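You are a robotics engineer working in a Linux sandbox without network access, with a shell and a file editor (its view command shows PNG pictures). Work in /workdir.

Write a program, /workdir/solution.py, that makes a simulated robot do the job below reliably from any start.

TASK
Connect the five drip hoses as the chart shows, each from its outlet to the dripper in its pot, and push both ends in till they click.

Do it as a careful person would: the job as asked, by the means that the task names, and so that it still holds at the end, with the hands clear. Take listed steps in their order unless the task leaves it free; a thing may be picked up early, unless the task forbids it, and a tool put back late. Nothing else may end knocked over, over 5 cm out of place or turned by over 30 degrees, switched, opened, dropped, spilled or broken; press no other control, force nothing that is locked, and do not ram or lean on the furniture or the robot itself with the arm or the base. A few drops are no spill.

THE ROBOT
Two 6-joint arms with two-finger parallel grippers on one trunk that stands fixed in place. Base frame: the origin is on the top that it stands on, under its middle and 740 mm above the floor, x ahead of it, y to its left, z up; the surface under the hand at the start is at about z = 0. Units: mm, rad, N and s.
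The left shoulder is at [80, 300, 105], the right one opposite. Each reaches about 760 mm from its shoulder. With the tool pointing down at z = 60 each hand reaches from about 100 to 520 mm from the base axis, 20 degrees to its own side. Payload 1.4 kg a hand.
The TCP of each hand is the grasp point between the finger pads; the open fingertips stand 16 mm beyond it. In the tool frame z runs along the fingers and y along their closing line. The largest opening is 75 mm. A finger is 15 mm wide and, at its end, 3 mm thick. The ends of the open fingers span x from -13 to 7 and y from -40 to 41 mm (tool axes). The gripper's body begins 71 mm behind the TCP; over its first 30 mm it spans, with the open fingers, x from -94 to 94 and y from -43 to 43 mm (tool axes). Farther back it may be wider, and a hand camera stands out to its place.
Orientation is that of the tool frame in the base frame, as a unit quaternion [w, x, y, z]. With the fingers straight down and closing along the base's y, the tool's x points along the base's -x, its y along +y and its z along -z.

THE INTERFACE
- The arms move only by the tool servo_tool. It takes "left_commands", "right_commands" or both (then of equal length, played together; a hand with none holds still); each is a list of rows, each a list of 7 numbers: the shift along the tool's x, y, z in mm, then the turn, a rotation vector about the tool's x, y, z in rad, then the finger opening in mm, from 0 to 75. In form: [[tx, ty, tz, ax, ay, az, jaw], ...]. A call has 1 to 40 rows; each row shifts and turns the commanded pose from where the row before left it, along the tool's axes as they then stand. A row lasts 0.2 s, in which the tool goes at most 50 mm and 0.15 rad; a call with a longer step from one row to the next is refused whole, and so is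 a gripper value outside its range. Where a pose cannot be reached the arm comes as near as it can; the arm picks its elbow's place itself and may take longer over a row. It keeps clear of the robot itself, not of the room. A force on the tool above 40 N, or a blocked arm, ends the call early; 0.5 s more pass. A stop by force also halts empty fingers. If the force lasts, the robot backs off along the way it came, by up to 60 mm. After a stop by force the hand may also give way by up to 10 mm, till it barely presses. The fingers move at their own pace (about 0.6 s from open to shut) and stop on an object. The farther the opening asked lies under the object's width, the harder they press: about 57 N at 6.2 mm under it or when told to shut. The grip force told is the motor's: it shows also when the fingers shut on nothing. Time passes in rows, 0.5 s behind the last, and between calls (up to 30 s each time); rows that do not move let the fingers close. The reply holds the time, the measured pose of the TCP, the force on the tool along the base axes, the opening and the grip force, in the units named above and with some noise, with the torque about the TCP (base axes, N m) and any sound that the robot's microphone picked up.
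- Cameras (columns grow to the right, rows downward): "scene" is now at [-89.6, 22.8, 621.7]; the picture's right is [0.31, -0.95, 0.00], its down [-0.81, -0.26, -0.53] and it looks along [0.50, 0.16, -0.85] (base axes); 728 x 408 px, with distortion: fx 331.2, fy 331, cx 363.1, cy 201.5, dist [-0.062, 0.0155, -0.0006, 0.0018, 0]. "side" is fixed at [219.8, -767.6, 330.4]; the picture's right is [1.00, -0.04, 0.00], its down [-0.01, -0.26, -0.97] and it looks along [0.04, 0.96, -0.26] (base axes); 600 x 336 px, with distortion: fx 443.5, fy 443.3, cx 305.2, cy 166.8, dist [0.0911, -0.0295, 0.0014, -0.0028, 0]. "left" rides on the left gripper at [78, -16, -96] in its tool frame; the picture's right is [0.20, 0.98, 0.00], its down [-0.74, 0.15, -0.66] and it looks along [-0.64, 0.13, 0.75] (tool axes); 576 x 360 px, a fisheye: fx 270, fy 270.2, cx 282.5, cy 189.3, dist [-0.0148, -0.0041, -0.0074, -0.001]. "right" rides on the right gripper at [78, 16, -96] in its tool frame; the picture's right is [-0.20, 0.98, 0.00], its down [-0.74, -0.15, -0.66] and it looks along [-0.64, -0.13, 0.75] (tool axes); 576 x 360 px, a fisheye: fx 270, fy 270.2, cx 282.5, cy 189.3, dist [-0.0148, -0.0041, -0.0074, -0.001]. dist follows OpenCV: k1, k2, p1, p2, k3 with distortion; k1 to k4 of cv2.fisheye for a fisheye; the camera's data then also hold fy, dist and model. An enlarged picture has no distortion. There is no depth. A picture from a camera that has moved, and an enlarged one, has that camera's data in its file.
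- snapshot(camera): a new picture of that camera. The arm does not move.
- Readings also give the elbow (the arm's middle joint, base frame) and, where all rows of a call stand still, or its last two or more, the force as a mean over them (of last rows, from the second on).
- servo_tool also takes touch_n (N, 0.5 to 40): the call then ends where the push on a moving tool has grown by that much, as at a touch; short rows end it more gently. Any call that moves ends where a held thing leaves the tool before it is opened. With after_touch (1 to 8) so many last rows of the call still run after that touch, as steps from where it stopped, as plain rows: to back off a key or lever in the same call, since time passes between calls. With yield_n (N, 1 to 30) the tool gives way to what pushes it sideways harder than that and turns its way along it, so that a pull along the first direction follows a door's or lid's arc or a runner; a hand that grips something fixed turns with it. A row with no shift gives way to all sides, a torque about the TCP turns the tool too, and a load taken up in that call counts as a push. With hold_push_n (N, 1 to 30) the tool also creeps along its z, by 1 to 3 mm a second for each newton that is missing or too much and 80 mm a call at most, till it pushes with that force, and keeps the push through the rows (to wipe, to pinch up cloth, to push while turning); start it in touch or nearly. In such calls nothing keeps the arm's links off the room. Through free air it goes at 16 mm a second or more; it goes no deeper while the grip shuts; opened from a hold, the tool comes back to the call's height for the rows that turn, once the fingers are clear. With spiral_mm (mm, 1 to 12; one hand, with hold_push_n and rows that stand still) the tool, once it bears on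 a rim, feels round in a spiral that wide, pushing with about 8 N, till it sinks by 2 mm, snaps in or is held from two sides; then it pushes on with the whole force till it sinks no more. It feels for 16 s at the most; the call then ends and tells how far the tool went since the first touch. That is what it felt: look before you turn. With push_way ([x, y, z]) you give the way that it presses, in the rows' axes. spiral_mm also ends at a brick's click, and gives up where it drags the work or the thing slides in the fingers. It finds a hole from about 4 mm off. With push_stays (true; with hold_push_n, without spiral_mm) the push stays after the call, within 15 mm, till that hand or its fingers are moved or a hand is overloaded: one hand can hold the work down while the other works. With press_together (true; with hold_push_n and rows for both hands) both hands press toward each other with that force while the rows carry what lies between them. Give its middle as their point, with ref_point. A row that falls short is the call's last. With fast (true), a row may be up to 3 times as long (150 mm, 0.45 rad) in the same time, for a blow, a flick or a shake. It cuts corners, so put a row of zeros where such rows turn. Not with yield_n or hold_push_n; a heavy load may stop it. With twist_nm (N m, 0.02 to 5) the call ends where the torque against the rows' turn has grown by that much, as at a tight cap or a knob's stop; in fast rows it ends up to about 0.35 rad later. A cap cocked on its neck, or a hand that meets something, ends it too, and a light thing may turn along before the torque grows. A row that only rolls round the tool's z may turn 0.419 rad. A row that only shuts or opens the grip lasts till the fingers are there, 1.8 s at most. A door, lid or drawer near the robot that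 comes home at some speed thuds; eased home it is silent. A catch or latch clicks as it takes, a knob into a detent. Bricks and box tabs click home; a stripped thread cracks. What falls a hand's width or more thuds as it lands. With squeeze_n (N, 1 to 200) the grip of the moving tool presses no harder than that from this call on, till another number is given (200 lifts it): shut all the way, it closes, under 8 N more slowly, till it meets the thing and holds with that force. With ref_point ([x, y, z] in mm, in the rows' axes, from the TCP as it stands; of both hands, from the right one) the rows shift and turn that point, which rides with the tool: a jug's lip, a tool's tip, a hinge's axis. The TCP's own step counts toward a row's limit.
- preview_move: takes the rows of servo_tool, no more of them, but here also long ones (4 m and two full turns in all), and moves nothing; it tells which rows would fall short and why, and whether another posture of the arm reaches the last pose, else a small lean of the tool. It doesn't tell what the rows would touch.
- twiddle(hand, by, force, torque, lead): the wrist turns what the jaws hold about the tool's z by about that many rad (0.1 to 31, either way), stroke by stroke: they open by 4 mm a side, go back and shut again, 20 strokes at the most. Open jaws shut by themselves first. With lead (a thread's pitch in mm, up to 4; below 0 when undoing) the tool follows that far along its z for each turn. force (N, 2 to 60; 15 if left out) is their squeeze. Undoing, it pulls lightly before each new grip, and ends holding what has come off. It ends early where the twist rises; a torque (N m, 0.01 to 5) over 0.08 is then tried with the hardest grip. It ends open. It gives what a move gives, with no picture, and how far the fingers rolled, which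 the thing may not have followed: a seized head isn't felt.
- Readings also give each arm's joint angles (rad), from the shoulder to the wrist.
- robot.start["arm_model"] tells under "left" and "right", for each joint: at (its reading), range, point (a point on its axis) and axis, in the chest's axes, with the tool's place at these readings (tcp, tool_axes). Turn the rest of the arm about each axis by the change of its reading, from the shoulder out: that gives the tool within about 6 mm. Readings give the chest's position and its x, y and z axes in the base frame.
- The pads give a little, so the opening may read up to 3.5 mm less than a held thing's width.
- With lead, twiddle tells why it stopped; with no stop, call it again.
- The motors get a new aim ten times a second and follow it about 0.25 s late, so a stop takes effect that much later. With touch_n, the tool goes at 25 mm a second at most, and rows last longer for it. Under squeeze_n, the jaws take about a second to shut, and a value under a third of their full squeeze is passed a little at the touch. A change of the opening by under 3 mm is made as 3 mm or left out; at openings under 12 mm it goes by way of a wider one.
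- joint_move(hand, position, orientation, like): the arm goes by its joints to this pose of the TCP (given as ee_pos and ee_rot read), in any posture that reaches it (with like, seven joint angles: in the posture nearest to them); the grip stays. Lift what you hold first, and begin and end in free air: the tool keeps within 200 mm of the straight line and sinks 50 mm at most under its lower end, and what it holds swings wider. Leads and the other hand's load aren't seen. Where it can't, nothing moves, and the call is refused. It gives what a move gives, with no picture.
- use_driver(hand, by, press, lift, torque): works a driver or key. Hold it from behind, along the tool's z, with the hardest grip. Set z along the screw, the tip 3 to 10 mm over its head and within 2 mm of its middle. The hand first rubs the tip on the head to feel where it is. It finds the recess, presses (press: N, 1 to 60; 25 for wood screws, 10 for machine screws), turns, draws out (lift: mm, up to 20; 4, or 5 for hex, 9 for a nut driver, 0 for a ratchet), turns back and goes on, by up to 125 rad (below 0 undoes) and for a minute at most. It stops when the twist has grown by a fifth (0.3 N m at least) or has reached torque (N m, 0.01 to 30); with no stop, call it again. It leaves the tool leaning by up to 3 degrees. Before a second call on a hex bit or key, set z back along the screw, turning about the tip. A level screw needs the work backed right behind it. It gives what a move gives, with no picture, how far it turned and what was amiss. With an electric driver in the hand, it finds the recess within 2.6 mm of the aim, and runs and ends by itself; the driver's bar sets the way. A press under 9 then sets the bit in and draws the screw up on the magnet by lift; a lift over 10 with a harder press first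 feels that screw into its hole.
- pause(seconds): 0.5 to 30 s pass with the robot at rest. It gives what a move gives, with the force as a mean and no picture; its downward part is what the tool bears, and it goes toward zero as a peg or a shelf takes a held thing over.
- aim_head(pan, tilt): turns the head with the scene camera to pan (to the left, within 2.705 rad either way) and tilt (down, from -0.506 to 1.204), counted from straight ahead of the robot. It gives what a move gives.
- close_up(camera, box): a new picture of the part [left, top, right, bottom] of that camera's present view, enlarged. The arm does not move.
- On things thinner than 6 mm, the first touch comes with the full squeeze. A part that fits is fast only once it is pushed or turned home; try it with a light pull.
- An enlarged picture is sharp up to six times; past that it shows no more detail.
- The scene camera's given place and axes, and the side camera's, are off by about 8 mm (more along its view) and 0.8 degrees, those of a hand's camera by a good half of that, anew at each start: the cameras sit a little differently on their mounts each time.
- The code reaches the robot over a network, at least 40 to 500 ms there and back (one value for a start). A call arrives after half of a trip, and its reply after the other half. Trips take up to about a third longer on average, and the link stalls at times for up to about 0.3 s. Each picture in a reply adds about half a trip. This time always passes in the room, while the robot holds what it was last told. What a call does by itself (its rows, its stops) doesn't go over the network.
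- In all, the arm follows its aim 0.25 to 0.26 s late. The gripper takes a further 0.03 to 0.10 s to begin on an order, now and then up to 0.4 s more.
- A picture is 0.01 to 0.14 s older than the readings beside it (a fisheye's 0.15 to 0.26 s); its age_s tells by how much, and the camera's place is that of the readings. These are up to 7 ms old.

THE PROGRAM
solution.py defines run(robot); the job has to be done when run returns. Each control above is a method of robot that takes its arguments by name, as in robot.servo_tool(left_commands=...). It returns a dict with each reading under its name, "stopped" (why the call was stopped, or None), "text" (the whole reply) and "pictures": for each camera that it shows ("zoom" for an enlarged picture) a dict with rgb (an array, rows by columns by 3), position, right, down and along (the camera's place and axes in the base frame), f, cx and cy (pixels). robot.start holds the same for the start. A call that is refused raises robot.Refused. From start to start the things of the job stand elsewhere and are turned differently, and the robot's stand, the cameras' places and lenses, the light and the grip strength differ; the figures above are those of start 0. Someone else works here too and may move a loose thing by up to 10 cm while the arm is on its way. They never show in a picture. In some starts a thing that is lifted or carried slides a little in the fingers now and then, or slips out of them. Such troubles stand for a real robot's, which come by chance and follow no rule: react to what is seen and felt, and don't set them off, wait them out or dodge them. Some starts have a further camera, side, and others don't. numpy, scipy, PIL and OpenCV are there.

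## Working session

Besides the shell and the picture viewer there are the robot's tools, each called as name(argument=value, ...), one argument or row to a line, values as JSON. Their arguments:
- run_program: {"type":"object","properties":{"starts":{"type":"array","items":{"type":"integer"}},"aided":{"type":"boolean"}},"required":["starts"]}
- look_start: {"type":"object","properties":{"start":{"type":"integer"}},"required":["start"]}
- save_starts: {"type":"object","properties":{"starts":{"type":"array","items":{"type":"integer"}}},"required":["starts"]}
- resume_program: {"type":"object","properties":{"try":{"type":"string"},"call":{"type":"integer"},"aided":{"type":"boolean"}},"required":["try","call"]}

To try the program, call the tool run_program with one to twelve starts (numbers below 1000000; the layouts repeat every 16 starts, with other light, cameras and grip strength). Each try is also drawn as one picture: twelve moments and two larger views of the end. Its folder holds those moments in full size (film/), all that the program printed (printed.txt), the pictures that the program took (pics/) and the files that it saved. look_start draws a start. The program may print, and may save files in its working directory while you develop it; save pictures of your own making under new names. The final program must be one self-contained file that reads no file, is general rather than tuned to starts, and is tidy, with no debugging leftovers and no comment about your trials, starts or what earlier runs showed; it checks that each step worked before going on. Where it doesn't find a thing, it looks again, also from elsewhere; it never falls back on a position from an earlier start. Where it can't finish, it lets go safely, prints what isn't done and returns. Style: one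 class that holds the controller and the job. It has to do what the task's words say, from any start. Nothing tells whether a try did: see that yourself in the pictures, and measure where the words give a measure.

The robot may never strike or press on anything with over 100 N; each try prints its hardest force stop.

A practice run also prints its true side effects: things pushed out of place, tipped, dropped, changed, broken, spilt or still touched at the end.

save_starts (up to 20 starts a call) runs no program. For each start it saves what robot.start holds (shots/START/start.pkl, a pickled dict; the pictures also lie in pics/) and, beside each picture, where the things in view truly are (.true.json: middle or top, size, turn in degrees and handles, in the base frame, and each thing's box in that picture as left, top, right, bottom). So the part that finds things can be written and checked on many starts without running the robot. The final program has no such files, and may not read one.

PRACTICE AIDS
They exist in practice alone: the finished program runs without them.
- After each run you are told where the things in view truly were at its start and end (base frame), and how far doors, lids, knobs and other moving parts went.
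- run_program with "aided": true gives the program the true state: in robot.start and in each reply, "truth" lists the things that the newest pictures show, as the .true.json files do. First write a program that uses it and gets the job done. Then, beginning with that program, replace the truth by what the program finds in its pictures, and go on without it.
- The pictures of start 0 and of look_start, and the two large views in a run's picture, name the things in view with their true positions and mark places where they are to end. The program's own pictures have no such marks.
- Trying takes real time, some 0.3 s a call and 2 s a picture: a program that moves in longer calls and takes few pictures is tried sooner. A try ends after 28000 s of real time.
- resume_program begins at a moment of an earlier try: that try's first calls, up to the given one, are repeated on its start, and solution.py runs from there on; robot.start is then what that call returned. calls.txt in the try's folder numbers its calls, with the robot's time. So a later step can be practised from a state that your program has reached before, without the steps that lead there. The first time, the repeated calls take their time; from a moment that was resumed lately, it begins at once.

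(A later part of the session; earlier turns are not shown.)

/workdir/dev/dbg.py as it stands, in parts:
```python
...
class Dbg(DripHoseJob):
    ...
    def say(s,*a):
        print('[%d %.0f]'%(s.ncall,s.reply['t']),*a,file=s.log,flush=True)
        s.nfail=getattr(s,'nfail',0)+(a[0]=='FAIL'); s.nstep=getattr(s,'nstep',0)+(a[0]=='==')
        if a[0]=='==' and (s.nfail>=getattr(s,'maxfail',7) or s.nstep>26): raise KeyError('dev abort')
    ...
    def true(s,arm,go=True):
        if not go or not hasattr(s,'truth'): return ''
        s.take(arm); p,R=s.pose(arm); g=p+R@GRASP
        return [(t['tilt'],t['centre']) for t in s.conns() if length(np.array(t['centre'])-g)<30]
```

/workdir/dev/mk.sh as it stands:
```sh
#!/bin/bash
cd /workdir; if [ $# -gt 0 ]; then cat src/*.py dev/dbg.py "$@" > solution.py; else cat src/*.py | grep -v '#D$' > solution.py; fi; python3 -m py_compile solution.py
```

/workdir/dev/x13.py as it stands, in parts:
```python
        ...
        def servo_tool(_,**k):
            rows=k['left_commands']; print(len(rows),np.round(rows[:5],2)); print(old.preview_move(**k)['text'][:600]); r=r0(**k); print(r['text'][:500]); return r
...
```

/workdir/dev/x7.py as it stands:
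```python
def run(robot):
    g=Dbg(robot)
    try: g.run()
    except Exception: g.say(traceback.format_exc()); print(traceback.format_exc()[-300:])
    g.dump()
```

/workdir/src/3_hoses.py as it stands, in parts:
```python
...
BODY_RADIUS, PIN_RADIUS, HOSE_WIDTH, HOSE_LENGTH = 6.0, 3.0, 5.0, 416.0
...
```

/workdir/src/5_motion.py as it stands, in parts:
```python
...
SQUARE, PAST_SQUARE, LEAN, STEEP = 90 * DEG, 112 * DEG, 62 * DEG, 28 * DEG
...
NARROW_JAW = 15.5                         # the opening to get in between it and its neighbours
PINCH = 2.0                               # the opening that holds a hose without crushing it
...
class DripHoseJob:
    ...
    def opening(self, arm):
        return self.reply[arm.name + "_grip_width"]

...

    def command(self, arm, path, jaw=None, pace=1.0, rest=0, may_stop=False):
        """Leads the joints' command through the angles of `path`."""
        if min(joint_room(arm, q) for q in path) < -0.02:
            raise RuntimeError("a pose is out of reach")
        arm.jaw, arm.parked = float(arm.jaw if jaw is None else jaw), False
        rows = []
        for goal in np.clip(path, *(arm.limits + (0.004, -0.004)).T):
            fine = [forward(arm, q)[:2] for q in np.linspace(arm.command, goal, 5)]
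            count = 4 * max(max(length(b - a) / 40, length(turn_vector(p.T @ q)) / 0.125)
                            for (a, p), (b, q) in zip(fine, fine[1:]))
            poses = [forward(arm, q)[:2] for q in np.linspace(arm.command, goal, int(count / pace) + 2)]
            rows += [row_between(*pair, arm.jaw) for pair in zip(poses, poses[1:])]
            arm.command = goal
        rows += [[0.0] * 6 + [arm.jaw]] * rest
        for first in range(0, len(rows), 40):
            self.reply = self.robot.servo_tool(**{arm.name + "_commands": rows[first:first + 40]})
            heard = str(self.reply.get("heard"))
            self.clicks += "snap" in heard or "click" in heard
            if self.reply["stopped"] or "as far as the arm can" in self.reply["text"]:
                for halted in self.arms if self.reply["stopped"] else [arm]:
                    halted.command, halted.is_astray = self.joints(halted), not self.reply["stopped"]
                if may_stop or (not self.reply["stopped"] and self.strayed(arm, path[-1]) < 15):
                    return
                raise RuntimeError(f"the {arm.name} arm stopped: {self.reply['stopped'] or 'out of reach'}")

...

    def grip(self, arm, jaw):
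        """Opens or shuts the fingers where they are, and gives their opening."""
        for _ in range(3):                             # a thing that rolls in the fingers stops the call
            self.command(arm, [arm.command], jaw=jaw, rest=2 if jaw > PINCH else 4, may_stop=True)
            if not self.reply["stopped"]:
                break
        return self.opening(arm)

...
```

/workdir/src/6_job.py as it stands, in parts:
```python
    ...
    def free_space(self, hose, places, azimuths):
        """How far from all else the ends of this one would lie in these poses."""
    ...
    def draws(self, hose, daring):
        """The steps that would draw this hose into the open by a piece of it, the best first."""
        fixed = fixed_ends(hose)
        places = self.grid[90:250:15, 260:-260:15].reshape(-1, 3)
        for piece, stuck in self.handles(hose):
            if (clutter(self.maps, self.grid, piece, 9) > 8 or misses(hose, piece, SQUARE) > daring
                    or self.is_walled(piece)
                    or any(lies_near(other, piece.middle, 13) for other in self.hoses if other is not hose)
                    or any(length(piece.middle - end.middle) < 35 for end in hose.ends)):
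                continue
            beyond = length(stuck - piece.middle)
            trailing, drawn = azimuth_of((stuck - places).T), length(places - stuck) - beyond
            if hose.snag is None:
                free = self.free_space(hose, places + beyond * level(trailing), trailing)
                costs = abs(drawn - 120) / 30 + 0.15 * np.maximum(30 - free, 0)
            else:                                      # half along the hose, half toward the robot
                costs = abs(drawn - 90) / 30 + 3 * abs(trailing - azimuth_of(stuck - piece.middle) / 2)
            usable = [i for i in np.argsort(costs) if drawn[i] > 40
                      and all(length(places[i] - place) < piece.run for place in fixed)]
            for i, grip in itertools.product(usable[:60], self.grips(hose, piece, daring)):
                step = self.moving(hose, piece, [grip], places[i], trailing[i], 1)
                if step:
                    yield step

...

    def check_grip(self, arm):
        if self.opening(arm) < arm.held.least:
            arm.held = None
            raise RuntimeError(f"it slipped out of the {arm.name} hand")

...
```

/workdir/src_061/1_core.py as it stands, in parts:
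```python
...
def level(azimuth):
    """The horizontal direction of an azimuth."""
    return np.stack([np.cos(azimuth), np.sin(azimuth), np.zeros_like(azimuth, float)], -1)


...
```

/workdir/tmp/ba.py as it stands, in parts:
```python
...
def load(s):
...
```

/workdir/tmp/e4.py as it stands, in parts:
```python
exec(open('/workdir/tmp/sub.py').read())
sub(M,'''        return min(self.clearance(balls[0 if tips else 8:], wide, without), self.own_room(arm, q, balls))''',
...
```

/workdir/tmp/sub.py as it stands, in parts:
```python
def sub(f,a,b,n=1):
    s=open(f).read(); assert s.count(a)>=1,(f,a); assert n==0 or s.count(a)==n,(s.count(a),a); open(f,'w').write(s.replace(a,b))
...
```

View /workdir/runs/067_start386/film.png

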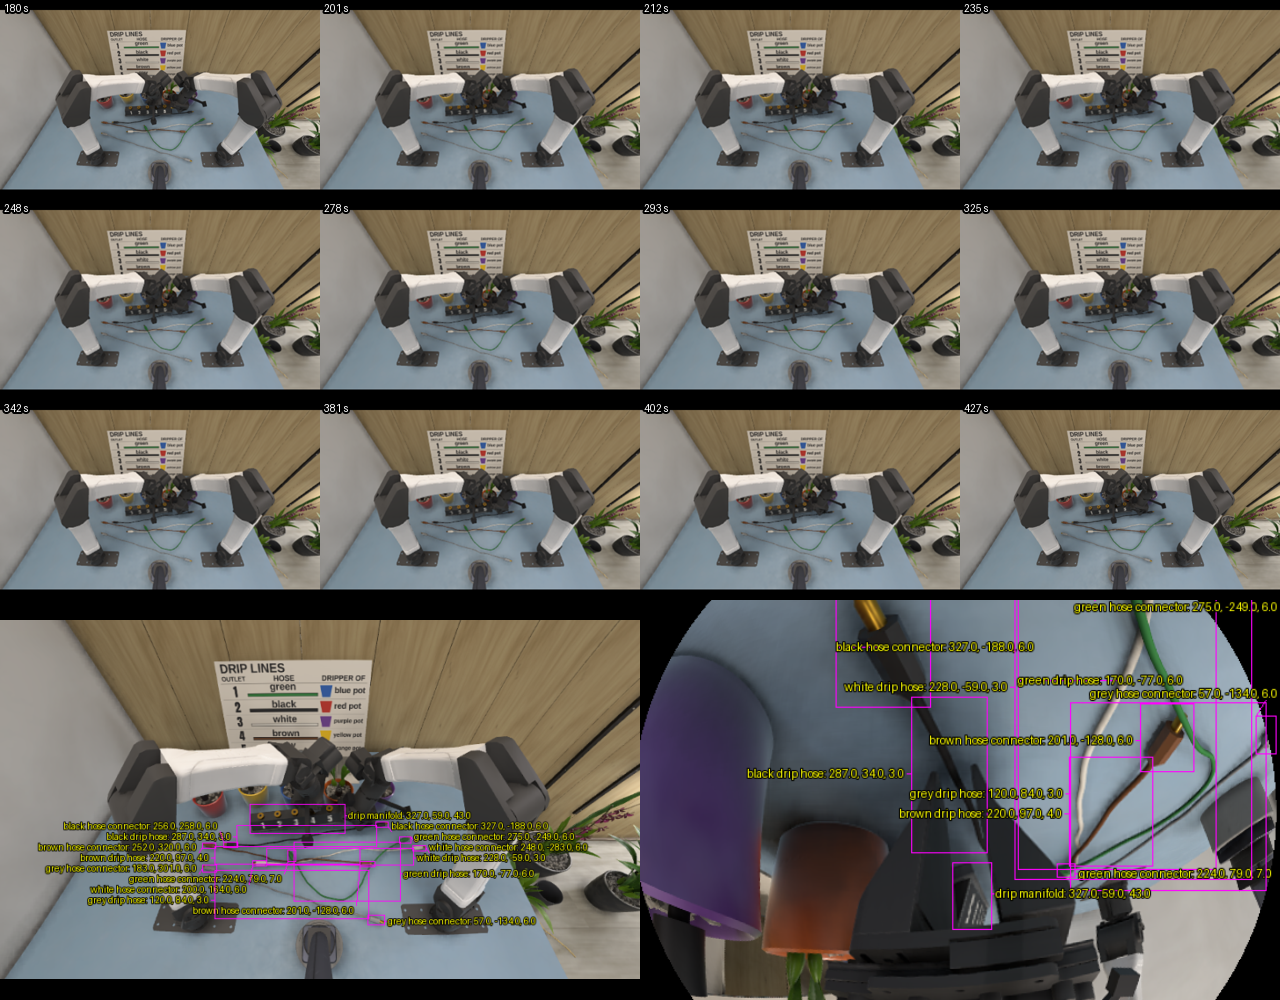

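```bash
cd /workdir; python3 -c "
import json
for t in json.load(open('shots/386/pics/000_scene.true.json')):
    if 'manifold' in str(t.get('name')): print(t)
" 2>&1 | cut -c1-700; cat runs/067_start386/printed.txt | head -3; ls runs/067_start386; python3 - <<'E'
import pickle
S=pickle.load(open('/workdir/runs/065_start386/state.pkl','rb'))
print(S['manifold'])
E
```

```text
Traceback (most recent call last):
  File "<string>", line 4, in <module>
    if 'manifold' in str(t.get('name')): print(t)
                         ^^^^^
AttributeError: 'str' object has no attribute 'get'
0 15 2.8/19 2.8/19 2.8/18 2.8/19 2.8/19 2.8/19 2.8/18 2.8/18 15.9/0
0 15 0.9/56 0.9/57 0.9/56 0.9/56 0.9/56 0.9/57 0.9/57 0.9/56 15.9/0
0 15 0.0/39 0.0/39 0.0/38 0.0/38 0.0/39 0.0/39 0.0/38 0.0/39 15.9/0
calls.txt
film
film.png
printed.txt
solution.py
namespace(place=array([321.01681749,  58.00003186,   0.        ]), axes=array([[-0.08166445,  0.99665988,  0.        ],
       [-0.99665988, -0.08166445,  0.        ],
       [ 0.        ,  0.        ,  1.        ]]))
```

```bash
cd /workdir; python3 -c "
import json
d=json.load(open('shots/386/pics/000_scene.true.json'))
print(d.keys())
for k,v in d.items():
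    if isinstance(v,list):
        for t in v:
            if 'manifold' in str(t): print(t)
" 2>&1 | cut -c1-900
```

```text
dict_keys(['time_s', 'things'])
```

```bash
cd /workdir; for c in scene left right side; do python3 -c "
import json
d=json.load(open('shots/386/pics/000_$c.true.json'))
print('$c',[t['name'] for t in d['things']])
for t in d['things']:
    if 'manifold' in str(t): print(t)
" 2>&1 | cut -c1-900; done; grep -l manifold shots/*/pics/*.true.json | head; grep -h adjust runs/065_start386/log.txt
```

```text
scene ['green drip hose', 'green hose connector', 'green hose connector', 'black drip hose', 'black hose connector', 'black hose connector', 'white drip hose', 'white hose connector', 'white hose connector', 'brown drip hose', 'brown hose connector', 'brown hose connector', 'grey drip hose', 'grey hose connector', 'grey hose connector', 'red orchid pot']
left ['green drip hose', 'green hose connector', 'green hose connector', 'black drip hose', 'black hose connector', 'black hose connector', 'white drip hose', 'white hose connector', 'white hose connector', 'brown drip hose', 'brown hose connector', 'brown hose connector', 'grey drip hose', 'grey hose connector', 'grey hose connector', 'red orchid pot']
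right ['green drip hose', 'green hose connector', 'green hose connector', 'black drip hose', 'black hose connector', 'black hose connector', 'white drip hose', 'white hose connector', 'white hose connector', 'brown drip hose', 'brown hose connector', 'brown hose connector', 'grey drip hose', 'grey hose connector', 'grey hose connector', 'red orchid pot']
side ['green drip hose', 'green hose connector', 'green hose connector', 'black drip hose', 'black hose connector', 'black hose connector', 'white drip hose', 'white hose connector', 'white hose connector', 'brown drip hose', 'brown hose connector', 'brown hose connector', 'grey drip hose', 'grey hose connector', 'grey hose connector', 'red orchid pot']
[52 97] adjust 8.1s head [ 3.4 -0.7  5.9] [-1.  -0.5 -0.1] manifold [324.  82.   0.]
```

```bash
cd /workdir; for f in runs/0[3-6]*/log.txt; do awk -v f=${f:5:13} '/==/{p=($0 ~ /\] 5\.0 \[/)} p&&/ shut /{w=$(NF-4); printf "\n%s %s/%s", f, $4, w} p&&/FAIL/{printf " FAIL:%s %s %s", $(NF-5),$(NF-4),$(NF-1)}' $f; done | awk '{k=substr($1,1,3); s=$2; if ($3!="") s=s"("$3" "$4" "$5")"; a[k]=a[k]" "s} END{for(k in a) print k, a[k]}' | sed 's|off/||g' | sort | cut -c1-900; grep -n "PINCH\|squeeze" src_05[258]/*.py | cut -c1-170 | head
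```

```text
  
040  1.5(FAIL:hose it taken) 2.0(FAIL:hose it taken) 1.6(FAIL:hose it taken) 1.8(FAIL:hose it taken) 1.6(FAIL:hose it taken) 1.9(FAIL:hose it taken)
041  3.1
045  2.8 1.8 2.4(FAIL:is no take)
046  2.0
048  2.4 0.0(FAIL:hose it taken) 1.1
049  1.6
050  1.9
051  1.6 2.2 1.1 1.9 2.3 2.5 2.3 1.9
052  2.0 1.5 2.5 1.8 1.5 2.5 2.5 2.5 11.2(FAIL:hose it taken) 2.0
054  1.7 2.4 2.3 1.7 1.7(FAIL:right arm of) 1.9(FAIL:right arm get)
055  1.8 1.8 1.6(FAIL:right arm of) 0.0(FAIL:hose it taken) 0.6(FAIL:hose it taken) 1.6 0.9 1.4 1.4 2.0
056  15.8/3.4 6.2/3.4(FAIL:pose is measured) 8.0/3.2 9.1/3.5 8.8/3.3 8.4/3.3(FAIL:pose is measured) 8.1/3.3 7.7/3.1 6.8/3.1(FAIL:pose is measured) 7.5/3.3 6.9/3.3
057  7.4/3.2 16.1/5.1 8.3/3.4 5.5/3.3 7.4/3.3 8.2/3.1
058  8.0/3.4 11.1/3.1 7.9/3.4 51.2/1.4(FAIL:hose it taken) 11.5/3.1 9.7/3.2 7.7/3.6 8.3/3.4 8.1/3.4 10.8/3.1 8.3/3.1 11.3/3.1(FAIL:right arm get) 9.6/3.0(FAIL:is no take) 6.4/3.4 6.6/3.4 9.5/3.2 8.7/2.9 8.6/3.2(FAIL:pose is measured) 9.0/3.2
060  7.6/3.4 6.3/3.1 9.0/3.1 5.7/3.3 6.8/3.1 8.7/3.3 9.0/3.2 7.9/3.4 7.1/3.4
061  10.3/3.4 10.8/3.1 16.3/2.8(FAIL:slipped out left) 7.9/3.2(FAIL:is not was) 7.3/3.4 8.2/3.2(FAIL:is no take)
062  8.1/3.2 9.6/3.2 7.5/3.2 10.2/3.4 11.6/3.0 11.5/3.0 7.1/3.4 8.0/3.1 8.1/3.1 11.9/3.0 57.8/1.1(FAIL:hose it taken) 7.4/3.4 10.5/3.0 13.3/4.5 7.5/3.3 9.5/3.4 7.6/3.3 7.3/3.3
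063  8.1/3.2 6.7/3.2 53.8/2.5(FAIL:hose it taken) 8.1/3.4 11.8/3.1(FAIL:is no take) 7.6/3.4 5.3/3.4 7.0/3.4 58.2/2.3(FAIL:hose it taken) 7.6/3.3 8.3/3.3 4.0/3.3 11.2/3.0 9.0/3.3
065  7.7/3.2 7.1/3.2 7.2/3.4 8.2/3.4 8.3/3.1 7.2/3.0 58.6/1.4(FAIL:hose it taken) 57.7/1.2(FAIL:hose it taken) 10.3/3.0 10.8/3.0 9.1/3.0 8.8/3.2 10.4/3.1 8.4/3.1 7.2/3.1 7.5/3.3 11.0/3.3
src_058/5_motion.py:18:PINCH = 2.0                               # the opening that holds a hose without crushing it
src_058/5_motion.py:323:            self.command(arm, [arm.command], jaw=jaw, rest=2 if jaw > PINCH else 4, may_stop=True)
src_058/6_job.py:317:        shut = PINCH if thing.width == HOSE_WIDTH else 0.0
```

```bash
cd /workdir; cat > dev/x8.py <<'E'
def run(robot):
    def show(r): return '%.1f/%.0f%s'%(r['right_grip_width'],r['right_grasp_force'],'!' if r.get('stopped') else '')
    def rows(j,n,**k): return robot.servo_tool(right_commands=[[0]*6+[j]]*n,**k)
    for j,sq in [(2.0,15),(1.5,20),(1.0,20),(0,20),(0,25),(2.0,25)]:
      M=[]
      for i in range(7):
        L=[show(rows(j,5,squeeze_n=sq))]
        for _ in range(2): L.append(show(robot.pause(seconds=0.5)))
        r=rows(15.5,4)
        if r['stopped']: r=rows(15.5,4)
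        M.append(L[0] if len({l[:3] for l in L})==1 else '('+' '.join(L)+')')
      print(j,sq,*M)
E
dev/mk.sh dev/x8.py
```

```text
(no output)
```

resume_program(
  try="065_start386",
  call=111,
  aided=true,
)

```text
start 386: the program ran to its end; ended at 438 s after 168 calls; force stops 0; side effects: dl manifold is still touched; picture: runs/069_start386/film.png
truly, at the start (base frame, mm): green drip hose middle [273.0, -61.0, 3.0]; green hose connector middle [276.0, 165.0, 6.0], turned -173.0 degrees; green hose connector middle [289.0, -287.0, 6.0], turned -174.0 degrees; black drip hose middle [292.0, 36.0, 3.0]; black hose connector middle [256.0, 257.0, 6.0], turned -177.0 degrees; black hose connector middle [328.0, -186.0, 6.0], turned -172.0 degrees; white drip hose middle [229.0, -59.0, 3.0]; white hose connector middle [200.0, 164.0, 6.0], turned -174.0 degrees; white hose connector middle [248.0, -283.0, 6.0], turned -172.0 degrees; brown drip hose middle [232.0, 95.0, 4.0]; brown hose connector middle [252.0, 320.0, 6.0], turned 174.0 degrees; brown hose connector middle [201.0, -128.0, 6.0], turned 177.0 degrees; grey drip hose middle [120.0, 84.0, 3.0]; grey hose connector middle [183.0, 301.0, 6.0], turned 163.0 degrees; grey hose connector middle [57.0, -134.0, 6.0], turned 163.0 degrees; red orchid pot middle [387.0, 339.0, 74.0], turned -90.0 degrees
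truly, at the end (base frame, mm): green drip hose middle [170.0, -77.0, 6.0]; green hose connector middle [224.0, 79.0, 7.0], turned -63.0 degrees; green hose connector middle [275.0, -249.0, 6.0], turned -152.0 degrees; black drip hose middle [289.0, 36.0, 3.0]; black hose connector middle [256.0, 258.0, 6.0], turned 178.0 degrees; black hose connector middle [327.0, -186.0, 6.0], turned -170.0 degrees; white drip hose middle [228.0, -59.0, 3.0]; white hose connector middle [200.0, 164.0, 6.0], turned -178.0 degrees; white hose connector middle [248.0, -283.0, 6.0], turned -174.0 degrees; brown drip hose middle [220.0, 97.0, 4.0]; brown hose connector middle [252.0, 320.0, 6.0], turned 171.0 degrees; brown hose connector middle [201.0, -128.0, 6.0], turned 175.0 degrees; grey drip hose middle [120.0, 84.0, 3.0]; grey hose connector middle [183.0, 301.0, 6.0], turned 163.0 degrees; grey hose connector middle [57.0, -134.0, 6.0], turned 163.0 degrees; drip manifold middle [316.0, 59.0, 25.0], turned -93.0 degrees
2.0 15 (3.5/4! 1.4/58 3.5/4) 3.2/8 (3.5/3! 1.4/58 3.5/4) 3.0/10 3.0/14 3.0/10 3.0/10
1.5 20 3.0/12! 3.0/11 3.0/13! 3.0/14 2.5/26 3.0/13 3.0/16
1.0 20 2.8/22 2.5/24 2.3/33 2.5/25 2.5/24 2.5/25 2.5/24
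0 20 2.8/24 3.0/18 2.8/24 3.0/18 3.0/19 2.8/22 2.3/31
0 25 2.8/22 2.8/21 2.5/30 2.5/26 2.5/25 2.8/23 2.8/23
2.0 25 3.5/4! (3.5/4! 1.4/58 3.5/4) (1.4/58! 3.5/3 1.4/59) 2.5/27 2.8/23 2.8/22 (3.0/13! 3.5/4 3.5/4)
```

```bash
cd /workdir; cat tmp/tops.py; python3 tmp/tops.py 065_start386 2 0.9 86,168,215,289,362,579
```

```text
exec(open('/workdir/tmp/lib.py').read())
# usage: tops.py run cols mm_per_px n1,n2,...   top views of the table scans that end at about these calls
r=sorted(glob.glob('/workdir/runs/'+sys.argv[1]+'*'))[-1]; S=load_run(r)
L=[s for s in S['shots'] if s['tag']=='table' and s['zoom'] and s['cam']=='scene']
grid=grid_round(np.array([290,0,6.]),(230,420),float(sys.argv[3])); ims=[]
def wide(s): return s['raw']['focal'][0]<560
pairs=[(a,b) for a,b in zip(L,L[1:]) if b['n']==a['n']+1 and abs(a['raw']['focal'][0]-b['raw']['focal'][0])<40 and a['raw']['centre'][0]<b['raw']['centre'][0]-150]
for n in map(int,sys.argv[4].split(',')):
    a,b=min(pairs,key=lambda p:abs(p[1]['n']-n))
    i=[sample(sv(s).rgb,project(sv(s),grid)) for s in (a,b)]
    im=bgr(np.where((grid[...,1:2]<0),i[0],i[1])[::-1,::-1]); cv2.putText(im,str(b['n']),(3,20),0,.7,(0,255,255),2); ims.append(im)
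sheet(ims,int(sys.argv[2]))
```

View /workdir/tmp/a.png

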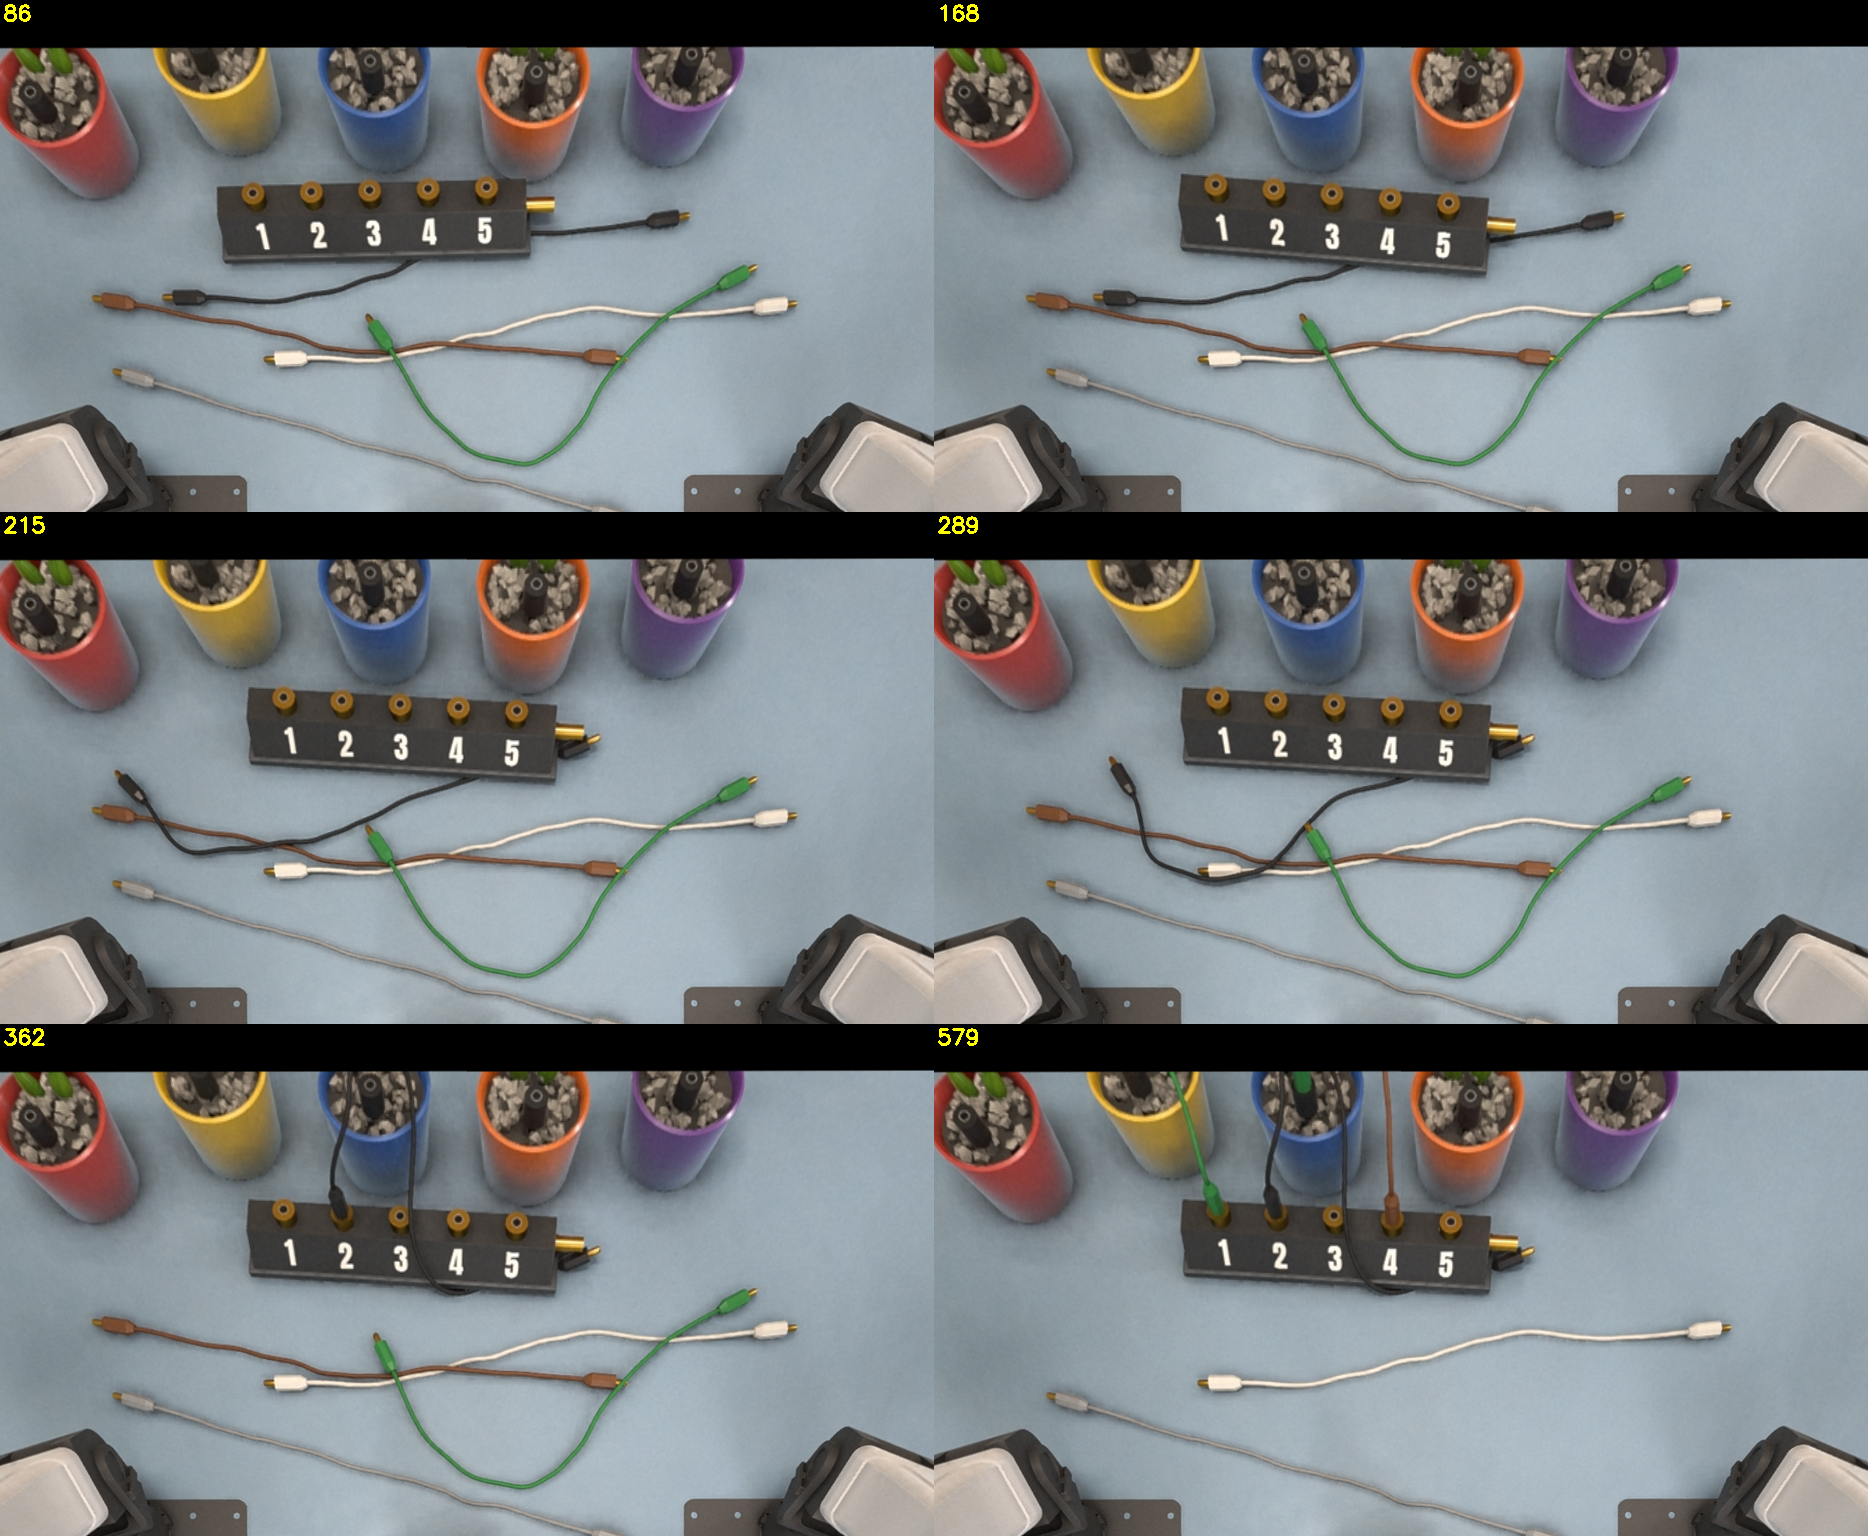

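```bash
cd /workdir; cp -r src src_065; cat tmp/sub.py; python3 - <<'E'
exec(open('/workdir/tmp/sub.py').read())
sub(M,'''PINCH = 2.0                               # the opening that holds a hose without crushing it
''','''PINCH, FULL_SQUEEZE = 22.0, 200.0         # in N: the squeeze that holds a hose uncrushed, and no limit
''')
sub(M,'''pace=1.0, rest=0, may_stop=False):''','''pace=1.0, rest=0, may_stop=False, **options):''')
sub(M,'''"_commands": rows[first:first + 40]})''','''"_commands": rows[first:first + 40]}, **options)''')
sub(M,'''    def grip(self, arm, jaw):''','''    def grip(self, arm, jaw, squeeze=FULL_SQUEEZE):''')
sub(M,'''jaw=jaw, rest=2 if jaw > PINCH else 4, may_stop=True)''','''jaw=jaw, rest=2 if jaw else 4, may_stop=True, squeeze_n=squeeze)''')
sub(J,'''        shut = PINCH if thing.width == HOSE_WIDTH else 0.0
        width = self.grip(arm, shut)
''','''        width = self.pinch(arm) if thing.width == HOSE_WIDTH else self.grip(arm, 0) + 0.0
''')
E
grep -n "take_up" -A22 src/6_job.py | sed -n 1,30p; grep -n "HOSE_WIDTH\|BODY_RADIUS =" src/[1-4]*.py
```

```text
def sub(f,a,b,n=1):
    s=open(f).read(); assert s.count(a)>=1,(f,a); assert n==0 or s.count(a)==n,(s.count(a),a); open(f,'w').write(s.replace(a,b))
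C='/workdir/src/1_core.py'; V='/workdir/src/2_vision.py'; M='/workdir/src/5_motion.py'; J='/workdir/src/6_job.py'; H='/workdir/src/3_hoses.py'; O='/workdir/src/4_outlines.py'
317:    def take_up(self, step, angle, flip=0.0):
318-        """Takes the step's lying connector or piece of hose, with the fingers at this angle to it."""
319-        arm, hose = step.arm, step.hose
320-        hose.misses.append((step.thing.middle, angle))
321-        thing, is_hemmed = self.hover(step, angle, flip)
322-        if is_hemmed and angle == LEAN and not step.daring:
323-            raise RuntimeError("something lies against it")
324-        axes = picking(thing.azimuth + flip, angle)
325-        self.check_reach(arm, self.solve(arm, thing.middle - 4 * UP, axes, GRASP))
326-        arm.way_out = [50 * UP]
327-        jaw, within = (NARROW_JAW, 0.7) if is_hemmed else (JAW, 1.2)
328-        self.glide(arm, thing.middle + 14 * UP, axes, GRASP, jaw=jaw, pace=0.5, rest=1)
329-        self.trim(arm, GRASP, thing.middle, within)
330-        self.lower(arm, GRASP, -2.5 if angle == SQUARE else 1.0 if angle == LEAN else 0.0)
331-        self.note(arm, 'down', thing.middle)  #D
332-        width = self.pinch(arm) if thing.width == HOSE_WIDTH else self.grip(arm, 0) + 0.0
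333-        self.note(arm, 'shut %s' % self.reply[arm.name + '_grasp_force'], thing.middle)  #D
334-        if not -2.5 < width - thing.width < (0.6 if angle == LEAN else 2.5):
335-            raise RuntimeError("it was not taken cleanly")
336-        arm.held = Bag(place=thing.middle, axes=axes, least=shut + (width - shut) / 3,
337-                       run=step.thing.run, fixed=fixed_ends(hose))
338-        self.back_off(arm)
339-        self.check_grip(arm)
--
361:        self.take_up(step, step.angle, step.flip)
362-        step.hose.laid.append(step.place)
363-        approach = level(step.azimuth) * (40 if is_piece else -50)
364-        if self.leeway(arm, step.place + approach, azimuth, step.angle) < 2:
365-            approach = np.zeros(3)
366-        self.lay_down(arm, step.place, picking(azimuth, step.angle), approach)
src/3_hoses.py:10:BODY_RADIUS, PIN_RADIUS, HOSE_WIDTH, HOSE_LENGTH = 6.0, 3.0, 5.0, 416.0
src/3_hoses.py:119:                              score=scores[i], colour=colour, width=HOSE_WIDTH, run=0.0))
```

```bash
cd /workdir; awk '/^\[199 /,/^\[34[0-9] /' runs/065_start396/log.txt | cut -c1-130 | grep -v '^\[[0-9 ]*\] \(green\|black\|white\|brown\|grey\) [-0-9]' | head -90
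```

```text
[199 329] == green left PLUG the blue pot [109.3  91.5   6. ] -10
[201 337] seen [-1.9 -1.2  0. ] 0.9 1.10 clutter 0.0
[208 344] down off [-0.4  0.2  0.2] w 24.0 F [0.8, 2.6, 5.7]
[209 346] shut 56.6 off [-0.3 -0.8 -0.1] w 11.2 F [-0.2, -0.1, 2.2]
[211 347] pin 0 [ 0.2 -0.2  0.1] [ 0.1 -0.  -0.2] 0.69
[214 353] pin 0 [0.1 0.1 0. ] [0. 0. 0.] 0.77
[214 353] socket [ 4.5  1.  -0.9] 0.65
[216 355] pin 0 [-0.1  0.  -0.1] [ 0.1 -0.  -0.2] 0.63
[216 355] socket [-0.6  0.6 -0.6] 0.66
[222 361] lowered off [ 0.4 -0.8  3.1] w 11.0 F [-0.9, 1.2, 2.7]
[224 368] worked off [-3.4  2.8  0. ] w 11.0 F [-0.1, -0.2, -0.9]
[226 369] pin 0 [ 0.   0.1 -0. ] [ 0.3 -0.1 -0.5] 0.61
[226 369] socket [-0.7 -2.   1. ] 0.66
[233 375] pin 0 [-0.  -0.1  0. ] [0. 0. 0.] 0.66
[233 375] socket [ 0.3  1.5 -0.7] 0.64
[237 377] pin 0 [ 0.  -0.1  0. ] [-0.2  0.   0.3] 0.62
[237 377] socket [ 0.2  0.7 -0.1] 0.65
[239 380] lowered off [ 1.6 -2.   2.7] w 11.0 F [-1.9, 0.7, 1.4]
[241 387] worked off [-0.8 -3.9 -0.4] w 11.0 F [-0.1, 0.0, 0.0]
[243 388] pin 0 [-0.1  0.2 -0.1] [ 0.1 -0.  -0.2] 0.64
[243 388] socket [-0.5 -0.8 -0.1] 0.66
[247 392] lowered off [ 0.1 -1.2  2.5] w 11.0 F [-2.7, 0.4, 2.6]
[249 399] worked off [-1.3  3.2 -0.4] w 11.0 F [-0.4, 0.5, 0.2]
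[251 400] pin 0 [-0. -0. -0.] [ 0.2 -0.  -0.3] 0.61
[251 400] socket [-0.3 -1.   0.2] 0.66
[258 406] pin 0 [-0. -0.  0.] [ 0.1 -0.  -0.2] 0.65
[258 406] socket [ 0.   0.8 -0.2] 0.66
[263 410] lowered off [ 2.1 -0.4  3.1] w 11.0 F [-1.7, 1.3, 2.2]
[265 417] worked off [-0.3  4.9 -0.4] w 11.0 F [-1.2, 0.9, -0.5]
[267 419] pin 0 [-0.1  0.1 -0.1] [ 0.6 -0.2 -1.3] 0.62
[267 419] socket [-0.3 -1.1  0.4] 0.66
[270 421] pin 0 [-0.1 -0.  -0. ] [-0.2  0.   0.3] 0.63
[270 421] socket [ 0.4  0.6 -0.3] 0.65
[276 426] lowered off [ 1.  -1.2  2.8] w 11.0 F [-1.4, 1.2, 2.3]
[278 433] worked off [-2.1 -3.5 -0.5] w 11.0 F [-1.5, 2.1, -0.5]
[280 435] pin 0 [-0.  0. -0.] [ 0.2 -0.  -0.3] 0.53
[280 435] socket [0.  0.5 0.1] 0.64
[287 440] pin 0 [0.1 0.1 0. ] [ 0.4 -0.1 -0.8] 0.67
[287 440] socket [-0.2 -0.3 -0.1] 0.64
[290 443] lowered off [-1.9  0.1  2.5] w 11.0 F [-3.2, 2.3, 1.7]
[292 450] worked off [-3.8  3.6 -0.5] w 11.0 F [-1.5, 1.1, 0.2]
[294 451] pin 0 [-0.1 -0.  -0. ] [ 0.2 -0.  -0.3] 0.62
[294 451] socket [-0.1 -0.8  0.2] 0.65
[298 454] pin 0 [0. 0. 0.] [ 0.4 -0.1 -0.7] 0.64
[298 454] socket [-0.2  0.1 -0.4] 0.63
[300 457] lowered off [ 3.4 -0.4  3. ] w 11.0 F [-1.6, 1.5, 1.4]
[302 464] worked off [ 2.8 -0.8 -0.4] w 11.0 F [-0.7, 2.3, -0.9]
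[304 465] pin 0 [-0.1  0.  -0. ] [ 0.1 -0.  -0.1] 0.58
[304 465] socket [-0.1  0.2  0. ] 0.65
[306 467] lowered off [ 2.4 -0.4 -0.1] w 11.0 F [-0.7, 0.0, 0.9]
[308 474] worked off [ 2.5 -0.2  0.1] w 11.0 F [1.3, -0.1, -1.1]
[308 474] FAIL The green hose its pin did not go into the blue pot
[320 498] digits [-0.  0.  0.]
[323 498] == green left PLUG the blue pot [103.1  98.    6. ] -30
[325 506] seen [-1.7 -0.7  0. ] 0.1 1.10 clutter 0.0
[332 513] down off [-1.   0.7  0.1] w 24.0 F [2.1, 1.9, 7.0]
[333 515] shut 57.1 off [-0.6 -1.9 -0.1] w 11.0 F [1.5, 0.3, 4.4]
[335 517] pin 0 [-0.2 -0.1 -0.1] [ 0.1 -0.  -0.2] 0.68
[338 523] pin 0 [ 0.1 -0.1  0.1] [0. 0. 0.] 0.75
[338 523] socket [ 3.   1.6 -1.6] 0.59
[340 525] pin 0 [0. 0. 0.] [ 0.2 -0.  -0.3] 0.57
```

```bash
cd /workdir; python3 - <<'E'
exec(open('/workdir/tmp/sub.py').read())
sub(J,'''        width = self.pinch(arm) if thing.width == HOSE_WIDTH else self.grip(arm, 0) + 0.0
''','''        if thing.width == HOSE_WIDTH:
            is_taken = any(self.pinch(arm) for _ in range(3))
        else:
            is_taken = -2.5 < self.grip(arm, 0) - thing.width < (0.6 if angle == LEAN else 2.5)
''')
sub(J,'''        if not -2.5 < width - thing.width < (0.6 if angle == LEAN else 2.5):
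''','''        if not is_taken:
''')
sub(J,'''least=shut + (width - shut) / 3,''','''least=self.opening(arm) / 3,''')
sub(J,'''    def check_grip(self, arm):
''','''    def pinch(self, arm):
        """Shuts the fingers lightly and tells whether they hold just one hose; else they open again."""
        if 0.3 < self.grip(arm, 0, PINCH) / HOSE_WIDTH < 0.85:
            return True
        self.say('NOTE pinch', self.opening(arm), self.reply[arm.name + '_grasp_force'])  #D
        self.grip(arm, NARROW_JAW)
        return False

    def check_grip(self, arm):
''')
sub(J,'''            if hose.snag is None:
                free = self.free_space(hose, places + beyond * level(trailing), trailing)
                costs = abs(drawn - 120) / 30 + 0.15 * np.maximum(30 - free, 0)
            else:                                      # half along the hose, half toward the robot
''','''            if hose.snag is None:
                free = self.free_space(hose, places + beyond * level(trailing), trailing)
                costs = abs(drawn - 120) / 30 + 0.15 * np.maximum(30 - free, 0)
            elif beyond > 130 + 40 * daring:           # from afar, its other end would be pulled under
                continue
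            else:                                      # half along the hose, half toward the robot
''')
E
awk 'length>110 && !/#D$/' src/*.py; dev/mk.sh dev/x7.py
```

```text
(no output)
```

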